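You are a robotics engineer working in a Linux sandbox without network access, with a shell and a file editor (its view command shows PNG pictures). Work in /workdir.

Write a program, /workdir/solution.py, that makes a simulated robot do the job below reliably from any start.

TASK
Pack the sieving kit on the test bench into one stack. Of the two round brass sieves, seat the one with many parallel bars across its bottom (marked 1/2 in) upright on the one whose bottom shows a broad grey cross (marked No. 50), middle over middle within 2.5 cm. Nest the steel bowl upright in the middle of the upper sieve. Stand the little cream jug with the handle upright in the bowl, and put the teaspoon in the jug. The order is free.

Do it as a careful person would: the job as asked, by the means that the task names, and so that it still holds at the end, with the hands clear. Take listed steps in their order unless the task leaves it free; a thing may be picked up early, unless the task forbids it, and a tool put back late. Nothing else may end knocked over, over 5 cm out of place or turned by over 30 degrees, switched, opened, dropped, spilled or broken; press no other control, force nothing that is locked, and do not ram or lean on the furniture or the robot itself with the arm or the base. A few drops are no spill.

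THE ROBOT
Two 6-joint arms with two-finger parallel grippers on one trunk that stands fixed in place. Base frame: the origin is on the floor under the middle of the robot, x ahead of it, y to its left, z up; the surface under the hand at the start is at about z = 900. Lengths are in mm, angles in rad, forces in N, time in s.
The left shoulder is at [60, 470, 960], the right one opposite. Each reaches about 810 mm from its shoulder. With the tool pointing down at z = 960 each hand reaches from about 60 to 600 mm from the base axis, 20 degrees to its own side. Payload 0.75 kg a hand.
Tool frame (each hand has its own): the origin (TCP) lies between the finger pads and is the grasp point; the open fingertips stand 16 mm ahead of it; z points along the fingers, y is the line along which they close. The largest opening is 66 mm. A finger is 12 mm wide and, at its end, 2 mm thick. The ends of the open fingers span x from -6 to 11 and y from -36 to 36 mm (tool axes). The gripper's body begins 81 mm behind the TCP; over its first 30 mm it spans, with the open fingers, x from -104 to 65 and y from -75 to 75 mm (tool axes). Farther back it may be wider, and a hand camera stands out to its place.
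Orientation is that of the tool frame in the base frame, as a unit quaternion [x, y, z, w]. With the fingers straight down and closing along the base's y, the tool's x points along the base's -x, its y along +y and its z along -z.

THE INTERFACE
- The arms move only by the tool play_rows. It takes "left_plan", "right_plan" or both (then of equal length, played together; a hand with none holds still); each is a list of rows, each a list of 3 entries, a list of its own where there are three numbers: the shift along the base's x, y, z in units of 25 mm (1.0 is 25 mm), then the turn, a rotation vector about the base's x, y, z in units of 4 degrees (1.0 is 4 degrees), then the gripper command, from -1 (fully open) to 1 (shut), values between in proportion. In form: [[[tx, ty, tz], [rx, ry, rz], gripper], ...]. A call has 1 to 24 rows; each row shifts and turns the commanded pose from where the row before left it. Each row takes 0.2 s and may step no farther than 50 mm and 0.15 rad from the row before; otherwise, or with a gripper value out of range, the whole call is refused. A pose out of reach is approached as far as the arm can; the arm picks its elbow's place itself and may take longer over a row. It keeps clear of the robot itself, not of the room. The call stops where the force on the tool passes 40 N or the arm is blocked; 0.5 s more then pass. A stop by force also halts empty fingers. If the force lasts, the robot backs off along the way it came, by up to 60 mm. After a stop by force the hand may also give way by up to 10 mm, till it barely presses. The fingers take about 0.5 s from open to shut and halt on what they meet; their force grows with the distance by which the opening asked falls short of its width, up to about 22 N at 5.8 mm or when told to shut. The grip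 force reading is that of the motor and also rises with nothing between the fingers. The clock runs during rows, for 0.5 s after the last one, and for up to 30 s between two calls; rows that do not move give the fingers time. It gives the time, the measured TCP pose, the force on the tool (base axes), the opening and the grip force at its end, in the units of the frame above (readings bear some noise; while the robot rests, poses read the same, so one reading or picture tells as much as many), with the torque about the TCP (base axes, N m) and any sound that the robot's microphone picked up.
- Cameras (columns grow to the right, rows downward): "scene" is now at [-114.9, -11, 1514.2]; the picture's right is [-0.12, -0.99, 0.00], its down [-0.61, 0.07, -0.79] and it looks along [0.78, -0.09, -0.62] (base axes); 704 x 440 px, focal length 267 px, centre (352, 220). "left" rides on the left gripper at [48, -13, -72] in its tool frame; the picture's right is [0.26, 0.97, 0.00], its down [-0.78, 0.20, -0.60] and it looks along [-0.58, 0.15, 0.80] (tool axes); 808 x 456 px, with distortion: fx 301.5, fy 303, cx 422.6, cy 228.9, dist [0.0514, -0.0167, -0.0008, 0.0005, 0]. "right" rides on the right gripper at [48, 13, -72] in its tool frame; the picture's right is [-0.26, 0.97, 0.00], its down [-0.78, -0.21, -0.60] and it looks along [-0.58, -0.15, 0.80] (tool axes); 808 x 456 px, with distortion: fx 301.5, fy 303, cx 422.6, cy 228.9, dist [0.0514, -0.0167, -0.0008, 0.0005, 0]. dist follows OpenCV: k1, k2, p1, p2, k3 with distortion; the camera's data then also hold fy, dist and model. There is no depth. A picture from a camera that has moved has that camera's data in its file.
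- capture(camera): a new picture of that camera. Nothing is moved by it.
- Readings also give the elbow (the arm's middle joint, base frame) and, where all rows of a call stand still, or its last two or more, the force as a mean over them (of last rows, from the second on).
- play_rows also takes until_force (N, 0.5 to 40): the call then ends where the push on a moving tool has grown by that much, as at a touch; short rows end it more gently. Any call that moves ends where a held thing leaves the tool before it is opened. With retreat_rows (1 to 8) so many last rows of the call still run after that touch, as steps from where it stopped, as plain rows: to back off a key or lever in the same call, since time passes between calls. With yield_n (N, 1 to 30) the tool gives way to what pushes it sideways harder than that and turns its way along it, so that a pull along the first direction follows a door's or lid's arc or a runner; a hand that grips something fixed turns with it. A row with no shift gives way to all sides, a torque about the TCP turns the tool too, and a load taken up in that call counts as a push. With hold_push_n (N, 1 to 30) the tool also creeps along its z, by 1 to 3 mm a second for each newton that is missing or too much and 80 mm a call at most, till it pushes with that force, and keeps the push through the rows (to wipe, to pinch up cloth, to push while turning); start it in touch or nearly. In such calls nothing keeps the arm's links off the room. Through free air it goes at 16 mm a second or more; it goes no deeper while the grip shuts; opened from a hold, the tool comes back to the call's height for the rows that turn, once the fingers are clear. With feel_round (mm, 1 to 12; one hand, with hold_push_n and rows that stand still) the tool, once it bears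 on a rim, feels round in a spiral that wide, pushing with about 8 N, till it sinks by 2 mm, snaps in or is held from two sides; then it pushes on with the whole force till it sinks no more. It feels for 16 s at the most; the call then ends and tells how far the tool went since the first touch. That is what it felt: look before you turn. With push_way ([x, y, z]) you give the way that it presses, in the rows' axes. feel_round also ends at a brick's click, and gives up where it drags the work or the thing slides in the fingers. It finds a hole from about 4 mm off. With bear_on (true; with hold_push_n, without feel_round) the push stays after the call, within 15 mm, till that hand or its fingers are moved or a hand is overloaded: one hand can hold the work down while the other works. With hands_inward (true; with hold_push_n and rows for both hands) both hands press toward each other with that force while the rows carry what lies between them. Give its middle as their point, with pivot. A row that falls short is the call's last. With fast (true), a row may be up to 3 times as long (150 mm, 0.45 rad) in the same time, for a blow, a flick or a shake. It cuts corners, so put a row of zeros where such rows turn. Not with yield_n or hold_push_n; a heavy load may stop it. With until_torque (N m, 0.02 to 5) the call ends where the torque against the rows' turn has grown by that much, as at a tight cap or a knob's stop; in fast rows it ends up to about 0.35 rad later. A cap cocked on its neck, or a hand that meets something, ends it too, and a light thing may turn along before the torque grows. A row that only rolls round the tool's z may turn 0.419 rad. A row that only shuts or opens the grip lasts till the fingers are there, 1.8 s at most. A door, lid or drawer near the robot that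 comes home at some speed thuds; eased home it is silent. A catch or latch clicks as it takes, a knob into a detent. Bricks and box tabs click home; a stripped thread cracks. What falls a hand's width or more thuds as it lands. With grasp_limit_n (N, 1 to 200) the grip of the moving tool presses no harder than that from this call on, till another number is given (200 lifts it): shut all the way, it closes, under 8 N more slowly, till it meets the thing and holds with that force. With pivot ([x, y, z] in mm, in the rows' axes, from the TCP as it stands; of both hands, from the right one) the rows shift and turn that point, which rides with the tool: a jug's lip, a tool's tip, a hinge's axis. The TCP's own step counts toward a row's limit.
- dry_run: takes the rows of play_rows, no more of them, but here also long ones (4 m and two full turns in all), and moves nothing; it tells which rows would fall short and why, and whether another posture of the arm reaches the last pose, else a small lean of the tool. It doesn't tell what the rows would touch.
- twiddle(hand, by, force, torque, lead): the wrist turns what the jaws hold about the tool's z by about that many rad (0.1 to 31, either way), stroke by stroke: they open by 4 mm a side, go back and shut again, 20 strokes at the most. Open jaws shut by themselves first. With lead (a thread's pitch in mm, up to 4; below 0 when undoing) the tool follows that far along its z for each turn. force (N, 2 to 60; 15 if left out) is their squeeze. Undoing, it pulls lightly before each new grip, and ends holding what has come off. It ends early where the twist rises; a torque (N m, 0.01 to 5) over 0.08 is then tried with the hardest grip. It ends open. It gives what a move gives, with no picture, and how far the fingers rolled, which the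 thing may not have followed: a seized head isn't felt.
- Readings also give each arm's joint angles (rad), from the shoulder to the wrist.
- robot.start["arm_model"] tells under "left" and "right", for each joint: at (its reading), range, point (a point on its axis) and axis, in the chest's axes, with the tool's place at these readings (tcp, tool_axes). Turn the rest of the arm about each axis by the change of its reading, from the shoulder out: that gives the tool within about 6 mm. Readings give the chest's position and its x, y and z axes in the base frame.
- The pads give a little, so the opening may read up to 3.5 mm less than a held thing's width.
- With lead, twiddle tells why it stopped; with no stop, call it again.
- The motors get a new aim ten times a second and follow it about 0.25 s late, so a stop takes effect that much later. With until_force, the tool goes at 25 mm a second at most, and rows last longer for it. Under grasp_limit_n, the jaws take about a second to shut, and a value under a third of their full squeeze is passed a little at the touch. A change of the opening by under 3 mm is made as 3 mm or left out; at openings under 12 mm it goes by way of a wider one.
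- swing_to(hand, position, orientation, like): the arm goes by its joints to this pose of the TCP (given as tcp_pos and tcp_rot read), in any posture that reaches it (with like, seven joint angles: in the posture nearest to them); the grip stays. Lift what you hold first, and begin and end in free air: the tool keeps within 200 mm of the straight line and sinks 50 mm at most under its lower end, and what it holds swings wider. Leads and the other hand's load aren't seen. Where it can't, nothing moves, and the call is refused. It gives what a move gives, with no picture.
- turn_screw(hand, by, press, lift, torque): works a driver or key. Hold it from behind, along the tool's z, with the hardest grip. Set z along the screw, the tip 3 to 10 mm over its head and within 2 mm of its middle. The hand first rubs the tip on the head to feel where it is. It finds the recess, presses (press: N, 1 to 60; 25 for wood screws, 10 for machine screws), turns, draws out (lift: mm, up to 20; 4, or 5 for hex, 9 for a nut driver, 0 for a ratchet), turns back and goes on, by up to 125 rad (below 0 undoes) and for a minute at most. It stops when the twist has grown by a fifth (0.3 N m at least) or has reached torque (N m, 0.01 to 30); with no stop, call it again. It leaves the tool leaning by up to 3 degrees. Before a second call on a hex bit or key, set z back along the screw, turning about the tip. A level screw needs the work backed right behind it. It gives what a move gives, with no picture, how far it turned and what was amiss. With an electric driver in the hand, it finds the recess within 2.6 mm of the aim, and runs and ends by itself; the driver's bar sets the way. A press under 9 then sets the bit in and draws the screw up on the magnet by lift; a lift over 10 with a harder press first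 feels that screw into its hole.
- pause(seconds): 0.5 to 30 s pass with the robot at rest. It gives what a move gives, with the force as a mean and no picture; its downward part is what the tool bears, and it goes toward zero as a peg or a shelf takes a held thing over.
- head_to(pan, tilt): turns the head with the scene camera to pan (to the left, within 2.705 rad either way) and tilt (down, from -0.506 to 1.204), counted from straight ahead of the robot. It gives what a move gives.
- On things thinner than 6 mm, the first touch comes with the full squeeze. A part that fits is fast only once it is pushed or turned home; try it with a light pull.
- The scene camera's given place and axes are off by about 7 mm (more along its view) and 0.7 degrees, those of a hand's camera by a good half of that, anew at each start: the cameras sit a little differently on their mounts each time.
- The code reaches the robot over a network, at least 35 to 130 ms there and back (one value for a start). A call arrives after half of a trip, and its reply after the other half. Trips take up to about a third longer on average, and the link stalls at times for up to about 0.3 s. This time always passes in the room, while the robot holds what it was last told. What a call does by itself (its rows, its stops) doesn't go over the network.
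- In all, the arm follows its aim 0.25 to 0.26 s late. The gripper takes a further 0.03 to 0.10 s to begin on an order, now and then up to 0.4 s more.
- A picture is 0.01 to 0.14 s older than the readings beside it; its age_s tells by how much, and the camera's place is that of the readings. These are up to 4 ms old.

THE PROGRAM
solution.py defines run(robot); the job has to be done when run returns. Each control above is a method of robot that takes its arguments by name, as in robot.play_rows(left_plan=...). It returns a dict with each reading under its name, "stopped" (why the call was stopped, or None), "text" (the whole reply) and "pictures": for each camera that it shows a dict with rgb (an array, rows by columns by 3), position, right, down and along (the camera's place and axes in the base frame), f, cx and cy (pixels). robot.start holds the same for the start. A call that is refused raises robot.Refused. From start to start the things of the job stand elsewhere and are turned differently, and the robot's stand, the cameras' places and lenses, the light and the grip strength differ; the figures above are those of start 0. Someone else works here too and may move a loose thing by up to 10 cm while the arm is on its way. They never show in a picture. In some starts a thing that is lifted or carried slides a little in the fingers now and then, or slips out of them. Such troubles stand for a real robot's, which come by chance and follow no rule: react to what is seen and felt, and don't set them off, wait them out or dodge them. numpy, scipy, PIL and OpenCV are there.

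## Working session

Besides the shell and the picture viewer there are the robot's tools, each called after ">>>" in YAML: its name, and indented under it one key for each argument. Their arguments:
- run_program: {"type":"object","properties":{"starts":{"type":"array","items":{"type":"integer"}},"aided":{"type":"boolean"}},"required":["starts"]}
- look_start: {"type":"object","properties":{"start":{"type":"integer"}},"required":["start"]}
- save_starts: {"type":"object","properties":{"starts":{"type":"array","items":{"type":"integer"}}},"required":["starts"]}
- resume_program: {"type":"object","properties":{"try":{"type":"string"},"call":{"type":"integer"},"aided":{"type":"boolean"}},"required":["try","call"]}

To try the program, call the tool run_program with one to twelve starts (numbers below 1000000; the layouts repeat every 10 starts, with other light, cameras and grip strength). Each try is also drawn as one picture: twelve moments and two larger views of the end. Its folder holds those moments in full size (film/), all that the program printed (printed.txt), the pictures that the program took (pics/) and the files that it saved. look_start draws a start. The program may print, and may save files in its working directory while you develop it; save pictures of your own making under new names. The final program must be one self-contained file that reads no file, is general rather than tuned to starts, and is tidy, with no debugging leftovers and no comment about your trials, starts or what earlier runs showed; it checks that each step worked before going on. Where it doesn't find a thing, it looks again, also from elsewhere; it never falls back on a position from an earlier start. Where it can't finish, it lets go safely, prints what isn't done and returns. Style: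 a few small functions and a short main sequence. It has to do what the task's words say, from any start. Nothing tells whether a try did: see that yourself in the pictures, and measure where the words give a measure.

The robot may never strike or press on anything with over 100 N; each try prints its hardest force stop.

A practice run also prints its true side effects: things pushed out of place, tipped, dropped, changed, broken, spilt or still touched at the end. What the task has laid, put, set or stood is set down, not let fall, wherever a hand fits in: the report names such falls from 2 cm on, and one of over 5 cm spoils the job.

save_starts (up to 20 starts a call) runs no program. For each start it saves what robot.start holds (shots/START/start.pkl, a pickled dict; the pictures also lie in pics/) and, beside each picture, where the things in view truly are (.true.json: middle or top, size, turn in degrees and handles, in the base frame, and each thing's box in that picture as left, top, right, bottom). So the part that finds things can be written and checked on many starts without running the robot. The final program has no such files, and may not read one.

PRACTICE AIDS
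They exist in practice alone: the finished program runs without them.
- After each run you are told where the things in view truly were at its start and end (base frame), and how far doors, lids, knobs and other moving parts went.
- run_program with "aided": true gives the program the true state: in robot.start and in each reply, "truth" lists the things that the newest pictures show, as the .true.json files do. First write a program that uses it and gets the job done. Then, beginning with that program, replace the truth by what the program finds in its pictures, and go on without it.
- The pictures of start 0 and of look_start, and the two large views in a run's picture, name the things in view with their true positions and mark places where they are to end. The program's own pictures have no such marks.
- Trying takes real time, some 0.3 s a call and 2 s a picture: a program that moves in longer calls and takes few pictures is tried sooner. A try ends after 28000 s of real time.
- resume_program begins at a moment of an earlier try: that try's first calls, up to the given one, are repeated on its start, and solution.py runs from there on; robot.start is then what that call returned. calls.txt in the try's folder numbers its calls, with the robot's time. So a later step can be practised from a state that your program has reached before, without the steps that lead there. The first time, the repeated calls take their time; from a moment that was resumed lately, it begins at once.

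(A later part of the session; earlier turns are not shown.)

```bash
cd /workdir; ls; ls dev runs; wc -l dev/sol.py; sed -n 1,360p dev/sol.py
```

```text
dev
pics
runs
shots
solution.py
start0
dev:
__pycache__
cam.py
crop.py
dv.py
efit.py
fing.py
mock.py
mont.py
mot.py
refit.py
sol.py
sol_v1.py
spy.py
t1.py
t2.py
t3.py
t4.py
t5.py
t6.py
t7.py
t8.py
t9.py
tap.py
vis.py
wrap.py
xlib.py

runs:
002_start4
003_start2
004_start2
005_start0
005_start5
005_start7
006_start5
007_start5
009_start0
010_start0
011_start0
012_start0
013_start0
014_start0
015_start0
689 dev/sol.py
"""Packs the sieving kit into one stack: spoon in jug, sieve on sieve, bowl in sieve, jug in bowl.

Each round begins with a look over the bench and does the first step that is still open.
Things are found by matching their outlines to the edges in a picture: roughly with the head's camera, then
closely with the camera of the hand that takes them. The head and the free hand watch each setting down.
A pose is a thing's foot (x, y, z), its lean (about x, about y) and its heading, in mm and rad.
"""
import itertools
from collections import namedtuple

import cv2
import numpy as np
from scipy.spatial.transform import Rotation as Rot

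BENCH = 900.0
UP = np.array([0.0, 0.0, 1.0])
DOWN = Rot.from_quat([0, 1, 0, 0])
REACH = 570.0  # comfortable distance from shoulder to wrist
WRIST = 200.0  # from wrist to TCP
RNG = np.random.default_rng(0)


class Setback(Exception):
    """A step did not work and has to begin again with a new look."""


# Geometry

def heading(angle):
    return np.stack([np.cos(angle), np.sin(angle), 0 * angle], -1)


def bearing(vector):
    return np.arctan2(vector[1], vector[0])


def wrapped(angle):
    return (angle + np.pi) % (2 * np.pi) - np.pi


def apart(a, b):
    return np.linalg.norm(a[..., :2] - b[..., :2], axis=-1)


def upright(foot, way=0.0):
    return np.r_[foot[:3], 0, 0, way]


def raised(poses, height):
    return poses + upright(height * UP)


def leaning(poses):
    return Rot.from_rotvec(poses[..., 3:] * [1, 1, 0])


def attitude(poses):
    return leaning(poses) * Rot.from_rotvec(poses[..., 5:] * UP)


def posed(foot, turn):
    way = 2 * np.arctan2(*turn.as_quat()[2:])
    return np.r_[foot, (turn * Rot.from_rotvec(-way * UP)).as_rotvec()[:2], wrapped(way)]


def placed(points, poses):
    return points @ attitude(poses).as_matrix().transpose(0, 2, 1) + poses[:, None, :3]


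def tool(yaw, tilt=0.0, lean=0.0):
    """Fingers down, closing across yaw, tilted forward along yaw and leant to its left."""
    return Rot.from_euler('ZXY', [yaw, lean, -tilt]) * DOWN


def grid(pose, xs, ys, zs=(0,), ways=(0,)):
    return pose + np.stack(np.meshgrid(xs, ys, zs, [0], [0], ways), -1).reshape(-1, 6)


# Pictures and outlines

def sample(image, pixels):
    flat = pixels.astype(np.float32).reshape(len(pixels), -1, 2)
    parts = [cv2.remap(image, flat[k:k + 30000], None, cv2.INTER_LINEAR) for k in range(0, len(flat), 30000)]
    return np.concatenate(parts).reshape(pixels.shape[:-1] + image.shape[2:])


def camera(picture):
    axes = np.array([picture['right'], picture['down'], picture['along']], float).T
    return np.array(picture['position'], float), axes


class View:
    """A picture with its camera, and the direction of its edges from coarse to fine."""

    def __init__(self, picture, eye, axes, blurs, hidden=()):
        self.rgb, self.eye, self.axes, self.blurs, self.hidden = picture['rgb'], eye, axes, blurs, hidden
        self.focal = np.array([picture['f'], picture.get('fy', picture['f'])])
        self.centre = np.array([picture['cx'], picture['cy']])
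        self.bend = picture.get('dist', (0, 0))[:2]
        self.tone = cv2.GaussianBlur(np.sqrt(self.rgb.astype(np.float32) / 255), (0, 0), 0.7)
        self.trace(self.tone)

    def trace(self, image):
        gx, gy = cv2.Sobel(image, -1, 1, 0) / 8, cv2.Sobel(image, -1, 0, 1) / 8
        field = np.dstack([(gx * gx - gy * gy).sum(2), (2 * gx * gy).sum(2)])
        field /= (gx * gx + gy * gy).sum(2, keepdims=True) + 0.02 ** 2
        for points in self.hidden:
            cv2.fillConvexPoly(field, cv2.convexHull(self.pixels(points).astype(np.int32)), (0, 0))
        self.edges = [cv2.GaussianBlur(field, (0, 0), blur) for blur in self.blurs]

    def pixels(self, points):
        local = (points - self.eye) @ self.axes
        flat = local[..., :2] / np.maximum(local[..., 2:], 1)
        r2 = np.minimum((flat * flat).sum(-1, keepdims=True), 3)
        return flat * (1 + self.bend[0] * r2 + self.bend[1] * r2 * r2) * self.focal + self.centre

    def along(self, lines, level):
        """For each piece of the lines, how clearly an edge runs along it (-1 to 1)."""
        uv = self.pixels(lines)
        du, dv = np.moveaxis(np.diff(uv, axis=-2), -1, 0)
        edge = sample(self.edges[level], (uv[..., 1:, :] + uv[..., :-1, :]) / 2)
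        return (edge[..., 0] * (dv * dv - du * du) - edge[..., 1] * 2 * du * dv) / (du * du + dv * dv + 1e-6)


def head_view(robot):
    picture = robot.capture(camera='scene')['pictures']['scene']
    return View(picture, *camera(picture), (2, 1.2, 0.7))


class Vessel:
    """A round thing, given by its radius over its height; its outline is the rim, two flanks and the foot.

    Flanks and foot count by the given weight. The level is the foot's height in the finished stack.
    """
    least, swivel = 0.2, 0

    def __init__(self, name, profile, flanks, level, wall=0):
        z, r = np.array(profile, float).T
        self.name, self.flanks, self.level, self.wall = name, flanks, level, wall
        self.height, self.rim, self.radius = z[-1], r[-1], r.max()
        self.z = np.linspace(0, self.height, 11)
        self.r = np.interp(self.z, z, r)
        self.slope = np.gradient(self.r, self.z)

    def match(self, view, poses, level):
        turn = leaning(poses).as_matrix()
        eye = np.einsum('nji,nj->ni', turn, view.eye - poses[:, :3])
        near, distance = np.arctan2(eye[:, 1:2], eye[:, :1]), np.hypot(eye[:, :1], eye[:, 1:2])
        graze = (self.r + self.slope * (eye[:, 2:] - self.z)) / distance
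        half = np.arccos(np.clip(graze, -1, 1))
        flank = (np.abs(graze[:, 1:]) < 1) * self.flanks * self.height / self.rim
        curves = [(near + np.linspace(-np.pi, np.pi, 49), self.rim - self.wall, self.height, np.ones((1, 48))),
                  (near + half, self.r, self.z, flank), (near - half, self.r, self.z, flank),
                  (near + half[:, :1] * np.linspace(-1, 1, 17), self.r[0], 0, half[:, :1] * np.full(16, self.flanks))]
        if self.wall:
            curves.append((near + np.pi * np.linspace(0.5, 1.5, 25), self.rim, self.height, np.ones((1, 24))))
        total = weight = 0
        for angle, r, z, share in curves:
            points = heading(angle) * np.reshape(r, (-1, 1)) + UP * np.reshape(z, (-1, 1))
            total = total + (view.along(points @ turn.transpose(0, 2, 1) + poses[:, None, :3], level) * share).sum(1)
            weight = weight + share.sum(1)
        return total / weight


def stroke(start, end, side, count):
    return np.c_[np.linspace(start, end, count), np.full(count, side), np.full(count, 7)]


def oval(length, width, angles):
    return np.c_[46 + length * np.cos(angles), width * np.sin(angles), np.full(len(angles), 9)]


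class Spoon:
    """The teaspoon, or the part of it behind a given point. Lying flat, its foot is under its middle."""
    name, least, swivel = 'teaspoon', 0.2, 0.04
    edge = np.array([(19, 2.1, 13), (10, 1.8, 12), (2, 1.8, 10), (-6, 2, 9), (-14, 2.3, 8), (-22, 2.7, 7), (-30, 3.1, 6),
                     (-38, 3.5, 6), (-46, 3.8, 5), (-55, 4.2, 5), (-63, 4.2, 4), (-68, 3.1, 3), (-70, 0, 3)])
    middle, size = np.array([46, 0, 5.5]), np.array([24, 14.5, 5.5])  # of the scoop

    def __init__(self, behind):
        edge = self.edge[self.edge[:, 0] < behind]
        self.handle, self.whole = np.r_[edge, edge[-2::-1] * [1, -1, 1]], behind > self.middle[0]

    def scoop(self, eye):
        ray = (eye - self.middle) / self.size
        across = np.cross(ray, [1, 0, 0])
        axes = [axis / np.linalg.norm(axis) for axis in (np.cross(across, ray), across, ray)]
        return self.middle + self.size * (heading(np.linspace(-2.9, 2.9, 25)) @ axes)

    def match(self, view, poses, level):
        parts = [self.handle, self.scoop(attitude(poses[0]).inv().apply(view.eye - poses[0, :3]))][:1 + self.whole]
        scores = [view.along(placed(part, poses), level).mean(1) for part in parts]
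        return (np.mean(scores, 0) + np.min(scores, 0)) / 2


CROSS = Vessel('No. 50 sieve', [(0, 100), (52, 100)], flanks=1.5, level=0)
BARS = Vessel('1/2 in sieve', [(0, 100), (52, 100)], flanks=0.7, level=52)
BOWL = Vessel('bowl', [(0, 50), (6, 58), (61, 77)], flanks=0.2, level=56)
JUG = Vessel('jug', [(0, 26), (4, 28.5), (30, 31.7), (43, 31.5), (75, 27)], flanks=1, level=58, wall=2.5)
SPOON, HANDLE = Spoon(behind=70), Spoon(behind=-10)


# Finding things

def climb(score, start, spread, count=250, rounds=15):
    """Cross-entropy search for the best score(trials, level), from coarse edges to fine ones."""
    best = mean = start
    cov = np.diag(np.square(spread))
    for k in range(rounds):
        trials = RNG.multivariate_normal(mean, cov, count)
        trials[0] = best
        scores = score(trials, 3 * k // rounds)
        elite = trials[np.argsort(-scores)[:count // 10]]
        best, mean, cov = elite[0], elite.mean(0), 0.3 * cov + 0.7 * np.cov(elite.T)
    return best, scores.max()


def peaks(poses, scores, count, distance):
    found = []
    while len(found) < count and len(poses):
        found.append(poses[scores.argmax()])
        keep = np.linalg.norm(poses[:, :3] - found[-1][:3], axis=1) > distance
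        poses, scores = poses[keep], scores[keep]
    return found


def best_fit(score, poses, spread, level=0):
    """Tries all the poses, refines the most promising ones and gives the best with its score."""
    scores = np.concatenate([score(poses[k:k + 5000], level) for k in range(0, len(poses), 5000)])
    return max((climb(score, start, spread) for start in peaks(poses, scores, 6, 10)), key=lambda fit: fit[1])


def find(views, shape, guess, reach, rise=8, lean=0.05, ways=(0,)):
    """The pose near the guess at which the shape fits the views best; rise and lean are the guess's doubt."""
    def score(poses, level):
        doubt = np.square((poses - guess)[:, :5] / [reach / 2.5, reach / 2.5, rise, lean, lean]).sum(1)
        return np.mean([shape.match(view, poses, level) for view in views], 0) - 0.005 * doubt

    steps = np.arange(-reach, reach + 1, 4)
    rises = (-rise, 0, rise) if rise > 5 else (0,)
    pose, quality = best_fit(score, grid(guess, steps, steps, rises, ways), [5, 5, rise, lean, lean, shape.swivel])
    if quality < shape.least:
        raise Setback(f'the {shape.name} is not where it was expected')
    return pose


def bench_places(step, where, margin):
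    poses = grid(upright(BENCH * UP), np.arange(300, 610, step), np.arange(-540, 480, step))
    for shape, pose in where.items():
        poses = poses[apart(poses, pose) > shape.radius + margin]
    return poses


def stack_places(middle, level):
    steps = np.arange(-40, 41, 5)
    return grid(upright(np.r_[middle[:2], BENCH + level]), steps, steps)


def scan(view, shape, *places):
    """The best of these places for the shape."""
    pose, quality = best_fit(lambda poses, level: shape.match(view, poses, level), np.concatenate(places),
                             [4, 4, 0, 0, 0, 0], level=1)
    if quality < 0.3:
        raise Setback(f'no {shape.name} in sight')
    return pose


def floor_contrast(view, sieve):
    """How much the sieve's bottom varies in broad patches: much for the cross, little for the bars."""
    floor = grid(upright(4 * UP), np.arange(-96, 97, 2), np.arange(-96, 97, 2))[:, :3].reshape(97, 97, 3)
    ray = view.eye - sieve[:3] - floor
    seen = (apart(floor, UP) < 88) & (apart(floor + ray * 48 / ray[..., 2:], UP) < 90)
    grey = np.log(sample(view.rgb, view.pixels(floor + sieve[:3])).mean(-1) + 5.0)
    broad = cv2.GaussianBlur(grey * seen, (0, 0), 3.5) / (cv2.GaussianBlur(1.0 * seen, (0, 0), 3.5) + 1e-6)
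    return broad[seen].std()


def handle_way(view, jug):
    """The direction in which a loop of the jug's own colour stands out from it."""
    body = np.median(sample(view.rgb, view.pixels(jug[:3] + 45 * UP + 10 * heading(np.arange(7.0)))), 0)
    change = np.log((view.rgb + 8.0) / (body + 8))
    cream = np.exp(-(np.minimum(change.mean(2), 0) / 0.45) ** 2 - ((change[..., 0] - change[..., 2]) / 0.15) ** 2)
    loop = np.array([(38, 0, 60), (45, 0, 60), (51, 0, 55), (54, 0, 46), (54, 0, 36), (53, 0, 26), (46, 0, 20)])
    poses = grid(upright(jug), [0], [0], ways=np.radians(np.arange(0, 360, 5)))
    seen = sample(cream, view.pixels(placed(loop, poses)))
    stands_out = (seen - np.maximum(np.roll(seen, 4, 0), np.roll(seen, -4, 0))).clip(0).mean(1)
    return poses[stands_out.argmax(), 5]


def scan_vessels(view):
    """Where the four vessels stand, on the bench or on the stack."""
    bench = bench_places(5, {}, 0)
    first = scan(view, BARS, bench, raised(bench, BARS.level))
    second = scan(view, CROSS, bench_places(5, {BARS: first}, 75), stack_places(first, BENCH + BARS.level - first[2]))
    sieves = sorted([first, second], key=lambda pose: (round(pose[2]), -floor_contrast(view, pose)))
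    where = dict(zip((CROSS, BARS), sieves))
    for shape in (JUG, BOWL):
        stack = stack_places(where[BARS], shape.level) if where[BARS][2] > BENCH + 1 else bench[:0]
        where[shape] = scan(view, shape, bench_places(5, where, shape.radius - 25), stack)
    where[JUG][5] = handle_way(view, where[JUG])
    return where


def scan_spoon(view, where):
    """Likely places of the spoon: a line and an oval that are lighter or warmer than the plain bench round them."""
    ground = np.log(cv2.medianBlur(view.rgb, 21) + np.float32(8))
    change = np.log(cv2.GaussianBlur(view.rgb.astype(np.float32), (0, 0), 0.5) + 8) - ground
    warmth = cv2.GaussianBlur(change[..., 0] - change[..., 2], (0, 0), 0.7)
    shine = np.clip(np.maximum(change.mean(2) / 0.25, warmth / 0.15), 0, 1)
    marks = np.maximum(shine, np.clip(-change.mean(2) / 0.4, 0, 1))
    scoop = np.r_[oval(17, 10, np.linspace(0, 5.65, 10)), stroke(36, 56, 0, 3)]
    around = np.r_[stroke(-66, 10, 13, 8), stroke(-66, 10, -13, 8), stroke(-100, -82, 0, 3),
                   oval(35, 24, np.linspace(-2.2, 2.2, 11))]
    places, found = bench_places(3.5, where, 8), []
    for way in np.radians(np.arange(0, 360, 5)):
        def seen(image, points, poses):
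            return sample(image, view.pixels(placed(points, upright(0 * UP, way)[None]) + poses[:, None, :3]))

        line = seen(shine, stroke(-66, 18, 0, 12), places).mean(1)
        best = np.argsort(-line)[:1500]
        poses = places[best] + upright(0 * UP, way)
        shade = seen(ground, around, poses)
        uneven = np.abs(shade - np.median(shade, 1, keepdims=True)).mean((1, 2))
        scores = line[best] + seen(shine, scoop, poses).mean(1) - 2 * seen(marks, around, poses).mean(1) - 2 * uneven
        found.append(np.c_[poses, scores][scores > 0.6])
    found = np.concatenate(found)
    return peaks(found[:, :6], found[:, 6], 3, 60)


# The arms

class Arm:
    """One arm with its hand camera. Its pictures correct the camera's seat and the tool's read orientation."""
    finger = np.array([(16.1, 42.9, -12.5), (9.8, 33, 14.8), (0, 33, 14.8), (-13.9, 37, -22.5)])
    finger_bulk = np.array([(12, -1, 17), (-2, -1, 17), (20, 12, -12), (26, 60, -45), (-24, 2, -45), (-24, 60, -45)])

    def __init__(self, robot, name, readings):
        self.robot, self.name, self.readings = robot, name, readings
        self.shoulder = np.array([60, 470 if name == 'left' else -470, 960.0])
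        self.opening, self.skew, self.load = 66, Rot.identity(), None
        self.seat, self.finger_edges = np.zeros(3), []
        self.calibrate(robot.start['pictures'][name])

    @property
    def at(self):
        return np.array(self.readings[self.name + '_tcp_pos'], float)

    @property
    def turn(self):
        return self.skew * Rot.from_quat(self.readings[self.name + '_tcp_rot'])

    @property
    def gap(self):
        return self.readings[self.name + '_finger_gap']

    @property
    def held(self):
        """The pose of the thing in the fingers."""
        return posed(self.at + self.turn.apply(self.load[0]), self.turn * self.load[1])
```

```bash
cd /workdir; sed -n 360,760p dev/sol.py
```

```text
    @held.setter
    def held(self, pose):
        self.load = self.turn.inv().apply(pose[:3] - self.at), self.turn.inv() * attitude(pose)

    def yaw(self, at, turn):
        """The tool's yaw, counted so that the wrist never rolls through its end stop."""
        out = bearing(at - self.shoulder)
        return out + wrapped(bearing(turn.apply([0, 1, 0])) - np.pi / 2 - out)

    def path(self, to, turn, step):
        swing = (self.yaw(to, turn) - self.yaw(self.at, self.turn)) * UP
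        slant = (Rot.from_rotvec(-swing) * turn * self.turn.inv()).as_rotvec()
        count = 1 + int(max(np.linalg.norm(to - self.at) / step, (abs(swing[2]) + np.linalg.norm(slant)) / 0.14))
        shares = np.linspace(0, 1, count + 1)[:, None]
        turns = Rot.from_rotvec(shares * swing) * Rot.from_rotvec(shares * slant)
        spins = self.skew.inv().apply((turns[1:] * turns[:-1].inv()).as_rotvec(degrees=True))
        return [[list((to - self.at) / count / 25), list(spin / 4), 1 - self.opening / 33] for spin in spins]

    def play(self, rows, **options):
        for k in range(0, len(rows), 24):
            self.readings.update(self.robot.play_rows(**{self.name + '_plan': rows[k:k + 24]}, **options))
            if self.readings['stopped']:
                raise Setback(self.readings['stopped'])

    def go(self, to, turn=None, within=np.inf, step=35, opening=None):
        """Moves straight, and makes up for what the soft joints leave undone till it is within so many mm."""
        turn = self.turn if turn is None else turn
        self.opening = self.opening if opening is None else opening
        for _ in range(4):
            self.play(self.path(to, turn, step))
            if np.linalg.norm(to - self.at) < within and (turn * self.turn.inv()).magnitude() < within / 100:
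                return

    def bring(self, pose, **options):
        """Moves the held thing to this pose."""
        turn = attitude(pose) * self.load[1].inv()
        self.go(pose[:3] - turn.apply(self.load[0]), turn, **options)
        if self.gap < 1:
            raise Setback('the fingers are empty')

    def rest(self, rows, opening=None, **options):
        self.opening = self.opening if opening is None else opening
        self.play([[[0, 0, 0], [0, 0, 0], 1 - self.opening / 33]] * rows, **options)

    def touch_down(self):
        """Sinks until the tool, or what it holds, bears on something."""
        self.rest(14, hold_push_n=5, push_way=[0, 0, -1])

    def park(self):
        home = self.shoulder + [190, 0, 200]
        if self.at[2] < 1070:
            self.go(np.r_[self.at[:2], 1090])
        if apart(self.at, home) > 30:
            self.go(home, DOWN, step=45, opening=66)

    def view(self, picture, seat, hidden=()):
        eye, axes = camera(picture)
        eye = self.at + self.skew.apply(eye - self.at) + self.turn.apply(seat)
        return View(picture, eye, self.skew.as_matrix() @ axes, (6, 3, 1.2), hidden)

    def calibrate(self, picture):
        """Finds the camera's seat from the open fingers' outline, which stays put from picture to picture."""
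        view = self.view(picture, np.zeros(3))
        self.finger_edges.append(view.edges)
        view.edges = np.mean(self.finger_edges, 0)
        steps = np.r_[np.linspace(0, 1, 13, False), np.linspace(1, 2, 6, False), np.linspace(2, 3, 14)]
        edge = np.stack([np.interp(steps, range(4), axis) for axis in self.finger.T], -1)
        outline, axes = np.stack([edge, edge * [1, -1, 1]]), self.turn.as_matrix().T

        def score(seats, level):
            return view.along((outline - seats[:, None, None]) @ axes + self.at, level).mean((1, 2))

        self.seat = max((climb(score, start, [5, 5, 5]) for start in (self.seat, 0 * UP)), key=lambda fit: fit[1])[0]

    def look(self):
        picture = self.robot.capture(camera=self.name)['pictures'][self.name]
        if self.gap > 64 and len(self.finger_edges) < 4:
            self.calibrate(picture)
        bulk = self.finger_bulk + [0, self.gap / 2, 0]
        return self.view(picture, self.seat, [self.at + self.turn.apply(bulk * [1, side, 1]) for side in (1, -1)])

    def sight(self, shape, guess, reach, **doubt):
        """Finds a standing thing; the lean that it seems to have is taken as the tool's own error."""
        pose = find([self.look()], shape, upright(guess, guess[5]), reach, **doubt)
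        level = leaning(pose).inv()
        if (level * self.skew).magnitude() > 0.25:
            raise Setback(f'the {shape.name} does not stand upright')
        self.skew = level * self.skew
        return upright(self.at + level.apply(pose[:3] - self.at), pose[5])


class Watch:
    """The head's camera and the free hand's camera, brought into agreement on the vessel that takes a thing."""

    def __init__(self, arm, shape, pose):
        self.arm, self.shape, self.pose = arm, shape, pose
        self.empty = self.aim()

    def aim(self):
        way = bearing(self.pose[:3] - self.arm.shoulder)
        squint = np.copysign(0.17, self.arm.shoulder[1])
        self.arm.go(np.r_[self.pose[:2], BENCH + 230] - 280 * heading(way), tool(way - squint, 0.4), within=20)
        view = head_view(self.arm.robot)
        self.pose = find([view], self.shape, self.pose, 110, rise=0.1, lean=0.001)
        self.offset = (self.pose - self.arm.sight(self.shape, self.pose, 60))[:3]
        return view

    def look(self, changes_only=False):
        """Both views, once it is sure that the vessel still stands where it stood."""
        views = [head_view(self.arm.robot), self.arm.look()]
        views[1].eye += self.offset
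        before, self.pose = self.pose, find(views, self.shape, self.pose, 110, rise=0.1, lean=0.001)
        if apart(before, self.pose) > 15:
            raise Setback(f'the {self.shape.name} has been moved')
        if changes_only:
            views[0].trace(views[0].tone - self.empty.tone)
        return views

    def place(self, fit, height=0):
        """The pose that fit stands for, which is counted from the vessel's foot."""
        return raised(upright(self.pose) + fit, height)


# Choosing a grip

class Grip(namedtuple('Grip', 'offset tilt lean opening')):
    """How a hand holds a thing: the TCP's offset from its foot (forward, left, up) and the tool's slant."""

    def pose(self, foot, yaw):
        return foot[:3] + Rot.from_rotvec(yaw * UP).apply(self.offset), tool(yaw, self.tilt, self.lean)


def rim_grips(radius, height, lean, opening):
    return [Grip((0, side * radius, height), tilt, -side * lean, opening)
            for side, tilt in itertools.product((1, -1), np.radians([0, 15, 30, 42]))]


GRIPS = {BARS: rim_grips(99, 30, 0.17, 40), BOWL: rim_grips(74, 53, 0.31, 36),
         JUG: [Grip((2, 0, 60), tilt, 0, 66) for tilt in np.radians([35, 40, 45, 50])]}


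def obstacles(where, but):
    """The other things as upright cylinders: the middle of each top, and its radius."""
    tops = {shape: [(pose[:3] + shape.height * UP, shape.radius)] for shape, pose in where.items() if shape is not but}
    return sum(tops.values(), [(where[JUG][:3] + 46 * heading(where[JUG][5]) + 62 * UP, 10)])


def awkwardness(arm, grip, foot, yaw, rise, near):
    """A cost for stretching, twisting, coming from the bench's crowded back, or nearing the obstacles."""
    at, turn = grip.pose(foot, yaw)
    half = grip.opening / 2
    hull = np.array([(5, half + 3, 15), (12, half + 10, -5), (-8, half + 10, -5), (18, half + 18, -25),
                     (-15, half + 18, -25), (27, half + 27, -55), (-27, half + 27, -55), (28, 77, -81), (-28, 77, -81),
                     (28, 40, -81), (-28, 40, -81), (28, 0, -81), (-28, 0, -81), (62, 20, -72), (-115, 30, -100)])
    points = at + turn.apply(np.r_[hull, hull * [1, -1, 1]])
    depth = max([0] + [np.minimum(radius - apart(points, top), top[2] - points[:, 2]).max() + 8 for top, radius in near])
    stretch = np.linalg.norm(at + rise * UP - turn.apply(WRIST * UP) - arm.shoulder) - REACH
    twist = wrapped(yaw - bearing(at - arm.shoulder))
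    behind = (at[0] - foot[0] + apart(at, foot)) / 30
    return depth / 2 + max(stretch, 0) / 4 + twist ** 2 / 2 + twist ** 6 / 50 + behind + 3 * abs(grip.tilt)


def plan(arm, shape, where, goal, carry):
    """The best grip, with the yaws for taking the vessel and for setting it down."""
    def best_yaw(grip, foot, near):
        return min((awkwardness(arm, grip, foot, yaw, carry - foot[2], near), yaw)
                   for yaw in np.radians(np.arange(-180, 180, 10)))

    near = obstacles(where, but=shape)
    options = [(best_yaw(grip, where[shape], near), best_yaw(grip, goal, ()), grip) for grip in GRIPS[shape]]
    take, put, grip = min(options, key=lambda option: option[0][0] + option[1][0])
    return grip, take[1], put[1]


# The steps

def approach(arm, shape, pose, turn, yaw, back, height, **doubt):
    """Comes down to look at a thing from nearby."""
    for extra, within in ((50, np.inf), (0, 12)):
        arm.go(pose[:3] - back * heading(yaw) + (height + extra) * UP, turn, within)
    seen = arm.sight(shape, pose, 110, **doubt)
    if apart(seen, pose) > 45:
        raise Setback(f'the {shape.name} has been moved')
    return seen


def close_on(arm, shape, pose, narrowest, widest):
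    arm.rest(4, opening=0)
    if not narrowest < arm.gap < widest:
        raise Setback(f'the fingers missed the {shape.name}')
    arm.held = pose


def take_vessel(arm, shape, pose, grip, yaw):
    back, height = (75, 105) if shape is JUG else (85 + 100 * grip.tilt, 170)
    pose = approach(arm, shape, pose, tool(yaw, grip.tilt), yaw, back, height)
    at, turn = grip.pose(pose, yaw)
    arm.go(at - turn.apply((55 if shape is JUG else 100) * UP), turn, within=10, opening=grip.opening)
    if shape is JUG:
        pose = arm.sight(shape, pose, 20, rise=3)
        at, turn = grip.pose(pose, yaw)
    for distance, within in ((45, 3 if shape is JUG else 6), (22, np.inf), (0, 6)):
        arm.go(at - turn.apply(distance * UP), turn, within, step=12)
    close_on(arm, shape, pose, *((52, 64) if shape is JUG else (1, 10)))


def spoon_grip(arm, spoon):
    """The TCP, yaw and tilt for a pinch on the broad end of the handle, with the scoop behind the fingers."""
    out = bearing(spoon[:3] - arm.shoulder)
    twist = np.clip(wrapped(spoon[5] + np.pi - out), -2.8, 2.8)
    return np.r_[spoon[:2], BENCH + 17] - 50 * heading(spoon[5]), out + twist, 0.25 * np.cos(twist)


def take_spoon(arm, pose):
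    at, yaw, tilt = spoon_grip(arm, pose)
    pose = approach(arm, SPOON, pose, tool(yaw, tilt), yaw, 30 + 110 * tilt, 115,
                    rise=4, lean=0.01, ways=np.radians(np.arange(-16, 17, 4)))
    at, yaw, tilt = spoon_grip(arm, pose)
    arm.go(at + 85 * UP, tool(yaw, tilt), opening=28)
    arm.go(at + 35 * UP, tool(yaw, tilt), within=6, step=15)
    across = heading(pose[5] + np.pi / 2)
    seen = arm.sight(HANDLE, raised(pose, BENCH - pose[2]), 12, rise=0.5, lean=0.001)
    at, yaw, tilt = spoon_grip(arm, upright(pose[:3] + across * ((seen - pose)[:3] @ across), seen[5]))
    arm.go(at + 22 * UP, tool(yaw, tilt), within=4, opening=24)
    arm.go(at + 12 * UP, tool(yaw, tilt))
    arm.touch_down()
    arm.go(np.r_[at[:2], arm.at[2] + 1], tool(yaw, tilt))
    close_on(arm, SPOON, upright(arm.at - 50 * heading(yaw) - 16 * UP, yaw + np.pi), 4, 11)


def lift(arm, height):
    arm.bring(np.r_[arm.held[:2], height, arm.held[3:]], within=15, step=15)


def let_go(arm, opening, way=UP):
    arm.rest(3, opening=opening)
    arm.load, start, turn = None, arm.at, arm.turn
    for distance in (30, 75):
        arm.go(start + distance * way, turn, step=15)


def deliver(arm, watch, carry, lower):
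    """Lifts the held thing and lowers it into place, anew after a setback; failing that, puts it back."""
    origin = arm.held
    for attempt in range(4):
        try:
            lift(arm, carry)
            if attempt:
                watch.aim()
            return lower()
        except Setback as setback:
            if arm.gap < 1:
                raise
            print(f'Lifting again: {setback}')
    lift(arm, carry)
    for height in (carry - origin[2], 40, 15):
        arm.bring(raised(origin, height), step=20)
    arm.touch_down()
    raise Setback(f'the {watch.shape.name} would not take the thing')


def lower_spoon(arm, watch, fit):
    for height in (115, 92):
        arm.bring(watch.place(fit, height), within=8, step=20)
        arm.held = find(watch.look(changes_only=True), SPOON, arm.held, 24)
    arm.bring(watch.place(fit, 85), within=4)
    for height in (60, 30, 0):
        arm.bring(watch.place(fit, height), step=12)
    if np.linalg.norm((find(watch.look(changes_only=True), HANDLE, arm.held, 16) - watch.place(fit))[:3]) > 20:
        raise Setback('the teaspoon has not gone into the jug')


def lower_vessel(arm, watch, shape, fit):
    top = arm.held[2] - watch.place(fit)[2]
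    for heights in ((top,), (top / 2 + 15, 30)):
        for height in heights:
            arm.bring(watch.place(fit, height), step=15)
        arm.held = find(watch.look(), shape, arm.held, 24)
    arm.bring(watch.place(fit, 15), step=12)
    arm.touch_down()
    arm.held = find(watch.look(), shape, arm.held, 24)
    if np.linalg.norm((arm.held - watch.place(fit))[:3]) > 10:
        raise Setback(f'the {shape.name} does not sit in the middle')


def put_spoon(arm, watcher, where, spoon):
    watch = Watch(watcher, JUG, where[JUG])
    take_spoon(arm, spoon)
    yaw = bearing(watch.pose[:3] - arm.shoulder) + 0.4
    fit = np.r_[15 * heading(yaw) + 78 * UP, 1.36 * heading(yaw - np.pi / 2)[:2], yaw + np.pi]
    deliver(arm, watch, BENCH + 130, lambda: lower_spoon(arm, watch, fit))
    let_go(arm, 30, -arm.turn.apply(UP))
    watch.look()


def stack(arm, watcher, where, shape, base):
    watch = Watch(watcher, base, where[base])
    carry = BENCH + {BARS: 90, BOWL: 160, JUG: 150}[shape]
    seat = upright((shape.level - base.level) * UP)
    grip, take, put = plan(arm, shape, where, watch.place(seat), carry)
    take_vessel(arm, shape, where[shape], grip, take)
    way = arm.held[5] + put - take
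    fit = seat + upright((-6 if shape is JUG else 0) * heading(way), way)
    deliver(arm, watch, carry, lambda: lower_vessel(arm, watch, shape, fit))
    let_go(arm, {BARS: 30, BOWL: 22, JUG: 66}[shape])


def survey(robot, arms, attempt):
    for arm in arms:
        arm.park()
    robot.head_to(pan=[-0.1, -0.3, 0.1][attempt % 3], tilt=0.8)
    view = head_view(robot)
    return view, scan_vessels(view)


def nearest_first(arms, pose):
    return sorted(arms, key=lambda arm: apart(arm.shoulder, pose))


def run(robot):
    readings = dict(robot.start)
    arms = [Arm(robot, name, readings) for name in ('left', 'right')]
    view, where = survey(robot, arms, 0)
    spoon = scan_spoon(view, where)[0]
    put_spoon(*nearest_first(arms, spoon), where, spoon)
    for shape, base in ((BARS, CROSS), (BOWL, BARS), (JUG, BOWL)):
        view, where = survey(robot, arms, 0)
        stack(*nearest_first(arms, where[shape]), where, shape, base)
    survey(robot, arms, 0)
```

```bash
cd /workdir; cat dev/wrap.py; cat dev/spy.py; cat dev/tap.py; cat dev/mock.py
```

```text
import sys; sys.path.insert(0,'/workdir/dev')
import spy
def run(robot): spy.run(robot)
"""dev only: runs sol.run with logging patched in"""
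import sys, traceback, pickle, numpy as np, cv2, sol, dv
from tap import Tap
R=None; VIEWS=[]; FINDS=[]; LAST={}
def truth(shape,near):
    key={'No':'sieve','1/':'sieve','bo':'weighing bowl','ju':'jug','te':'teaspoon'}[shape.name[:2]]
    T=[t for t in (R.truth or []) if key in t['name']]
    if not T: return None
    def foot(t):
        c=np.array(t['centre'],float)
        if key=='teaspoon': return c
        c[2]-=t['size'][2]/2
        if key=='jug': c-=13.5*sol.heading(np.radians(t['yaw']))
        return c
    t=min(T,key=lambda t:np.linalg.norm(foot(t)-near[:3])); return foot(t),t
def patch():
    vi=sol.View.__init__
    def init(s,picture,eye,axes,blurs,hidden=()):
        vi(s,picture,eye,axes,blurs,hidden); s.n=R.n; s.fits=[]; s.blurs=blurs; s.hidden=hidden; s.cam=R.cam; s.truth=R.truth
    sol.View.__init__=init
    bf=sol.best_fit
    def best_fit(*a,**k):
        r=bf(*a,**k); LAST['r']=r; return r
    sol.best_fit=best_fit
    def report(kind,views,shape,guess,k):
        pose,q=LAST['r']; t=truth(shape,pose)
        p=pose[:3]+(sol.attitude(pose).apply([0,0,7]) if isinstance(shape,sol.Spoon) else 0)
        print('   ',kind,[v.cam[0]+str(v.n) for v in views],shape.name,'q%.2f'%q,pose[:3].round().astype(int),'' if guess is None else 'd%s'%(pose[:3]-guess[:3]).round().astype(int),'lean',np.degrees(pose[3:]).round().astype(int),
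              '' if t is None else 'ERR %s true %s tilt %s yaw %s'%((p-t[0]).round().astype(int),t[0].round().astype(int),t[1]['tilt'],t[1]['yaw']))
        for v in views:
            v.fits.append((shape,pose))
            if v not in VIEWS: VIEWS.append(v)
        FINDS.append(dict(kind=kind,views=[dict(n=v.n,cam=v.cam,eye=v.eye.copy(),axes=v.axes,blurs=v.blurs,hidden=v.hidden) for v in views],shape=shape.name,guess=guess,k=k,pose=pose,q=q,truth=t))
    fd=sol.find
    def find(views,shape,guess,reach,**k):
        try: return fd(views,shape,guess,reach,**k)
        finally: report('find',views,shape,guess,dict(k,reach=reach))
    sol.find=find
    sc=sol.scan
    def scan(view,shape,*a,**k):
        try: return sc(view,shape,*a,**k)
        finally: report('scan',[view],shape,None,{})
    sol.scan=scan
    def loud(name,fmt=None):
        f=getattr(sol,name,None)
        if f is None: return
        def g(*a,**k):
            if fmt is None: print('==',name,[x.name for x in a if isinstance(x,(sol.Arm,sol.Vessel))])
            r=f(*a,**k)
            if fmt: print('   ',name,fmt(r))
            return r
        setattr(sol,name,g)
    loud('plan',lambda r:(r[0].offset,np.degrees([r[0].tilt,r[1],r[2]]).round()))
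    loud('scan_spoon',lambda r:[(int(p[0]),int(p[1]),int(np.degrees(p[5]))) for p in r])
    for n in('spoon_stands',): loud(n,lambda r:r)
    for n in('put_spoon','stack','let_go','put_back','survey'): loud(n)
    si=sol.Setback.__init__
    def setback(s,*a): si(s,*a); print('!! SETBACK',a); LAST.setdefault('setbacks',[]).append('#%d %s'%(R.n,str(a[0])[-60:]))
    sol.Setback.__init__=setback
def run(robot):
    global R
    R=Tap(robot); out=open('notes.txt','w',buffering=1); so=sys.stdout; sys.stdout=out; patch()
    try: sol.run(R)
    except Exception: print('\n'.join(l for l in traceback.format_exc().split('\n') if 'File' in l or not l.startswith(' '))[-700:]); print(traceback.format_exc().split('\n')[-2][:150],file=so)
    sys.stdout=so
    if LAST.get('setbacks'): print(LAST['setbacks'])
    R.save(); pickle.dump(FINDS,open('finds.pkl','wb'))
    for v in VIEWS: cv2.imwrite('v%03d%s.jpg'%(v.n,v.cam[0]),dv.overlay(v,v.fits,2 if v.cam=='scene' else 1,(170,120,540,330) if v.cam=='scene' else None,str(v.n)))
import numpy as np
import pickle as _pickle
class Tap:
    def __init__(s,robot,verbose=True):
        s._r=robot; s.start=robot.start; s.Refused=robot.Refused; s.log=[('start',{},{k:v for k,v in robot.start.items() if k!='pictures'})]; s.verbose=verbose; s.truth=robot.start.get('truth'); s.n=0; s.cam='start'; s.t=0
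    def __getattr__(s,k):
        def call(**kw):
            r=getattr(s._r,k)(**kw); s.n+=1
            s.log.append((k,kw,{a:b for a,b in r.items() if a!='pictures'}))
            if k=='capture':
                s.cam=kw['camera']
                if r.get('truth'): s.truth=r['truth']
            if k=='play_rows' and s.verbose:
                for h in('left','right'):
                    if h+'_plan' in kw:
                        P=kw[h+'_plan']; d=np.sum([p[0] for p in P],0)*25
                        extra=[l for l in r['text'].split('\n') if not any(l.startswith(q) for q in('time','left','right','chest','head','stop'))]
                        print(' #%d'%s.n,h[0],'PUSH %.1fs'%(r['time']-s.t) if 'hold_push_n' in kw else 'd',np.round(d).astype(int),'at',np.round(r[h+'_tcp_pos']).astype(int),'F',np.round(r[h+'_contact_force']).astype(int),'gap',r[h+'_finger_gap'],(r['stopped'] or '').split('): ')[-1][:60],extra or '')
            s.t=r.get('time',s.t)
            return r
        return call
    def save(s): _pickle.dump(s.log,open('log.pkl','wb'))
import sys; sys.path.insert(0,'/workdir/dev')
import sol, pickle, json, numpy as np
from scipy.spatial.transform import Rotation as Rot
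class Mock:
    class Refused(Exception): pass
    def __init__(s,n): s.start=pickle.load(open('/workdir/shots/%d/start.pkl'%n,'rb')); s.r={k:v for k,v in s.start.items() if k!='pictures'}; s.calls=0; s.worst=0; s.where=[]
    def head_to(s,**k): return s.r
    def capture(s,camera): return dict(pictures=s.start['pictures'])
    def play_rows(s,**k):
        s.calls+=1; s.r['stopped']=None
        for h in('left','right'):
            assert len(k.get(h+'_plan',[]))<=24
            for t,w,g in k.get(h+'_plan',[]):
                assert np.linalg.norm(t)<=2 and np.radians(np.linalg.norm(w)*4)<=0.15,(t,w)
                s.r[h+'_tcp_pos']=np.array(s.r[h+'_tcp_pos'])+25*np.array(t); R=Rot.from_rotvec(np.radians(w)*4)*Rot.from_quat(s.r[h+'_tcp_rot']); s.r[h+'_tcp_rot']=R.as_quat(); s.r[h+'_finger_gap']=max((1-g)*33,s.width)
                sh=np.array([60,470 if h=='left' else -470,960]); W=s.r[h+'_tcp_pos']-R.apply([0,0,200])-sh; d=np.linalg.norm(W)
                el=np.arctan2(W[2],np.hypot(*W[:2]))-np.arccos(np.clip((d*d+306**2-301**2)/(2*d*306),-1,1)); fore=np.r_[np.cos(el)*W[:2]/np.hypot(*W[:2]),np.sin(el)]
                pitch=np.degrees(np.arccos(fore@R.apply([0,0,1])))
                if (d>592 or pitch>122) and not any(w[1]==s.calls for w in s.where): s.where.append((h[0],s.calls,tuple(s.r[h+'_tcp_pos'].round().astype(int).tolist()),round(d),round(pitch)))
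            if h+'_plan' in k and V: print(s.calls,h,s.r[h+'_tcp_pos'].round(),round(d),round(pitch),np.degrees((R*sol.DOWN.inv()).as_euler('ZXY')).round())
        return s.r
    width=5
V='-v' in sys.argv
sol.find=lambda view,shape,guess,*a,**k: guess.copy()
sol.Arm.calibrate=lambda *a:None
pl=sol.plan
def plan(arm,shape,*a):
    r=pl(arm,shape,*a); print(' ',shape.name,r[0].offset,np.degrees([r[0].tilt,r[1],r[2]]).round(),end=' |'); Mock.width=60 if shape is sol.JUG else 5; return r
sol.plan=plan
def truth_where(n,stage):
    T=json.load(open('/workdir/shots/%d/pics/000_scene.true.json'%n)); T=T['things'] if isinstance(T,dict) else T
    return T
L={0:[(447,255),(450,13),(445,-297),(412,-200,0),(410,-115,0)],1:[(427,249),(430,30),(400,-377),(381,-224,3),(410,-115,0)],2:[(480,210),(442,-18),(438,-396),(394,-242,98),(460,-165,0)],3:[(451,265),(401,28),(445,-297),(412,-200,0),(427,-114,-2)],4:[(530,260),(496,23),(545,-297),(512,-200,0),(469,-138,180)],5:[(427,200),(423,-19),(388,-403),(412,-250,0),(445,-174,171)],6:[(430,210),(421,-28),(399,-454),(412,-250,0),(438,-176,1)],7:[(455,266),(484,40),(452,-395),(465,-216,4),(460,-115,0)],8:[(422,214),(395,-25),(389,-426),(412,-250,0),(410,-165,0)],9:[(515,219),(492,-19),(458,-425),(462,-250,0),(460,-165,0)]}
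st=sol.stack
def stack(arm,watcher,where,shape,base):
    st(arm,watcher,where,shape,base); W[shape]=np.r_[W[sol.CROSS][:2],900+shape.level,0,0,0]
sol.stack=stack
sol.spoon_stands=lambda *a: True
for n in [int(a) for a in sys.argv[1:] if a[0]!='-']:
    l=L[n%10]; P=lambda p: np.array([p[0],p[1],900,0,0,np.radians(p[2]) if len(p)>2 else 0.])
    W={sol.CROSS:P(l[1]),sol.BARS:P(l[0]),sol.BOWL:P(l[2]),sol.JUG:P(l[3])}; W[sol.JUG][:3]-=13.5*sol.heading(W[sol.JUG][5])
    sol.scan_vessels=lambda *a: dict(W); sol.scan_spoon=lambda *a:[P(l[4])]
    m=Mock(n); Mock.width=5; print(n,end='')
    try: sol.run(m)
    except sol.Setback as e: print('SETBACK',e,end='')
    print(m.calls,'\n    ',m.where)
```

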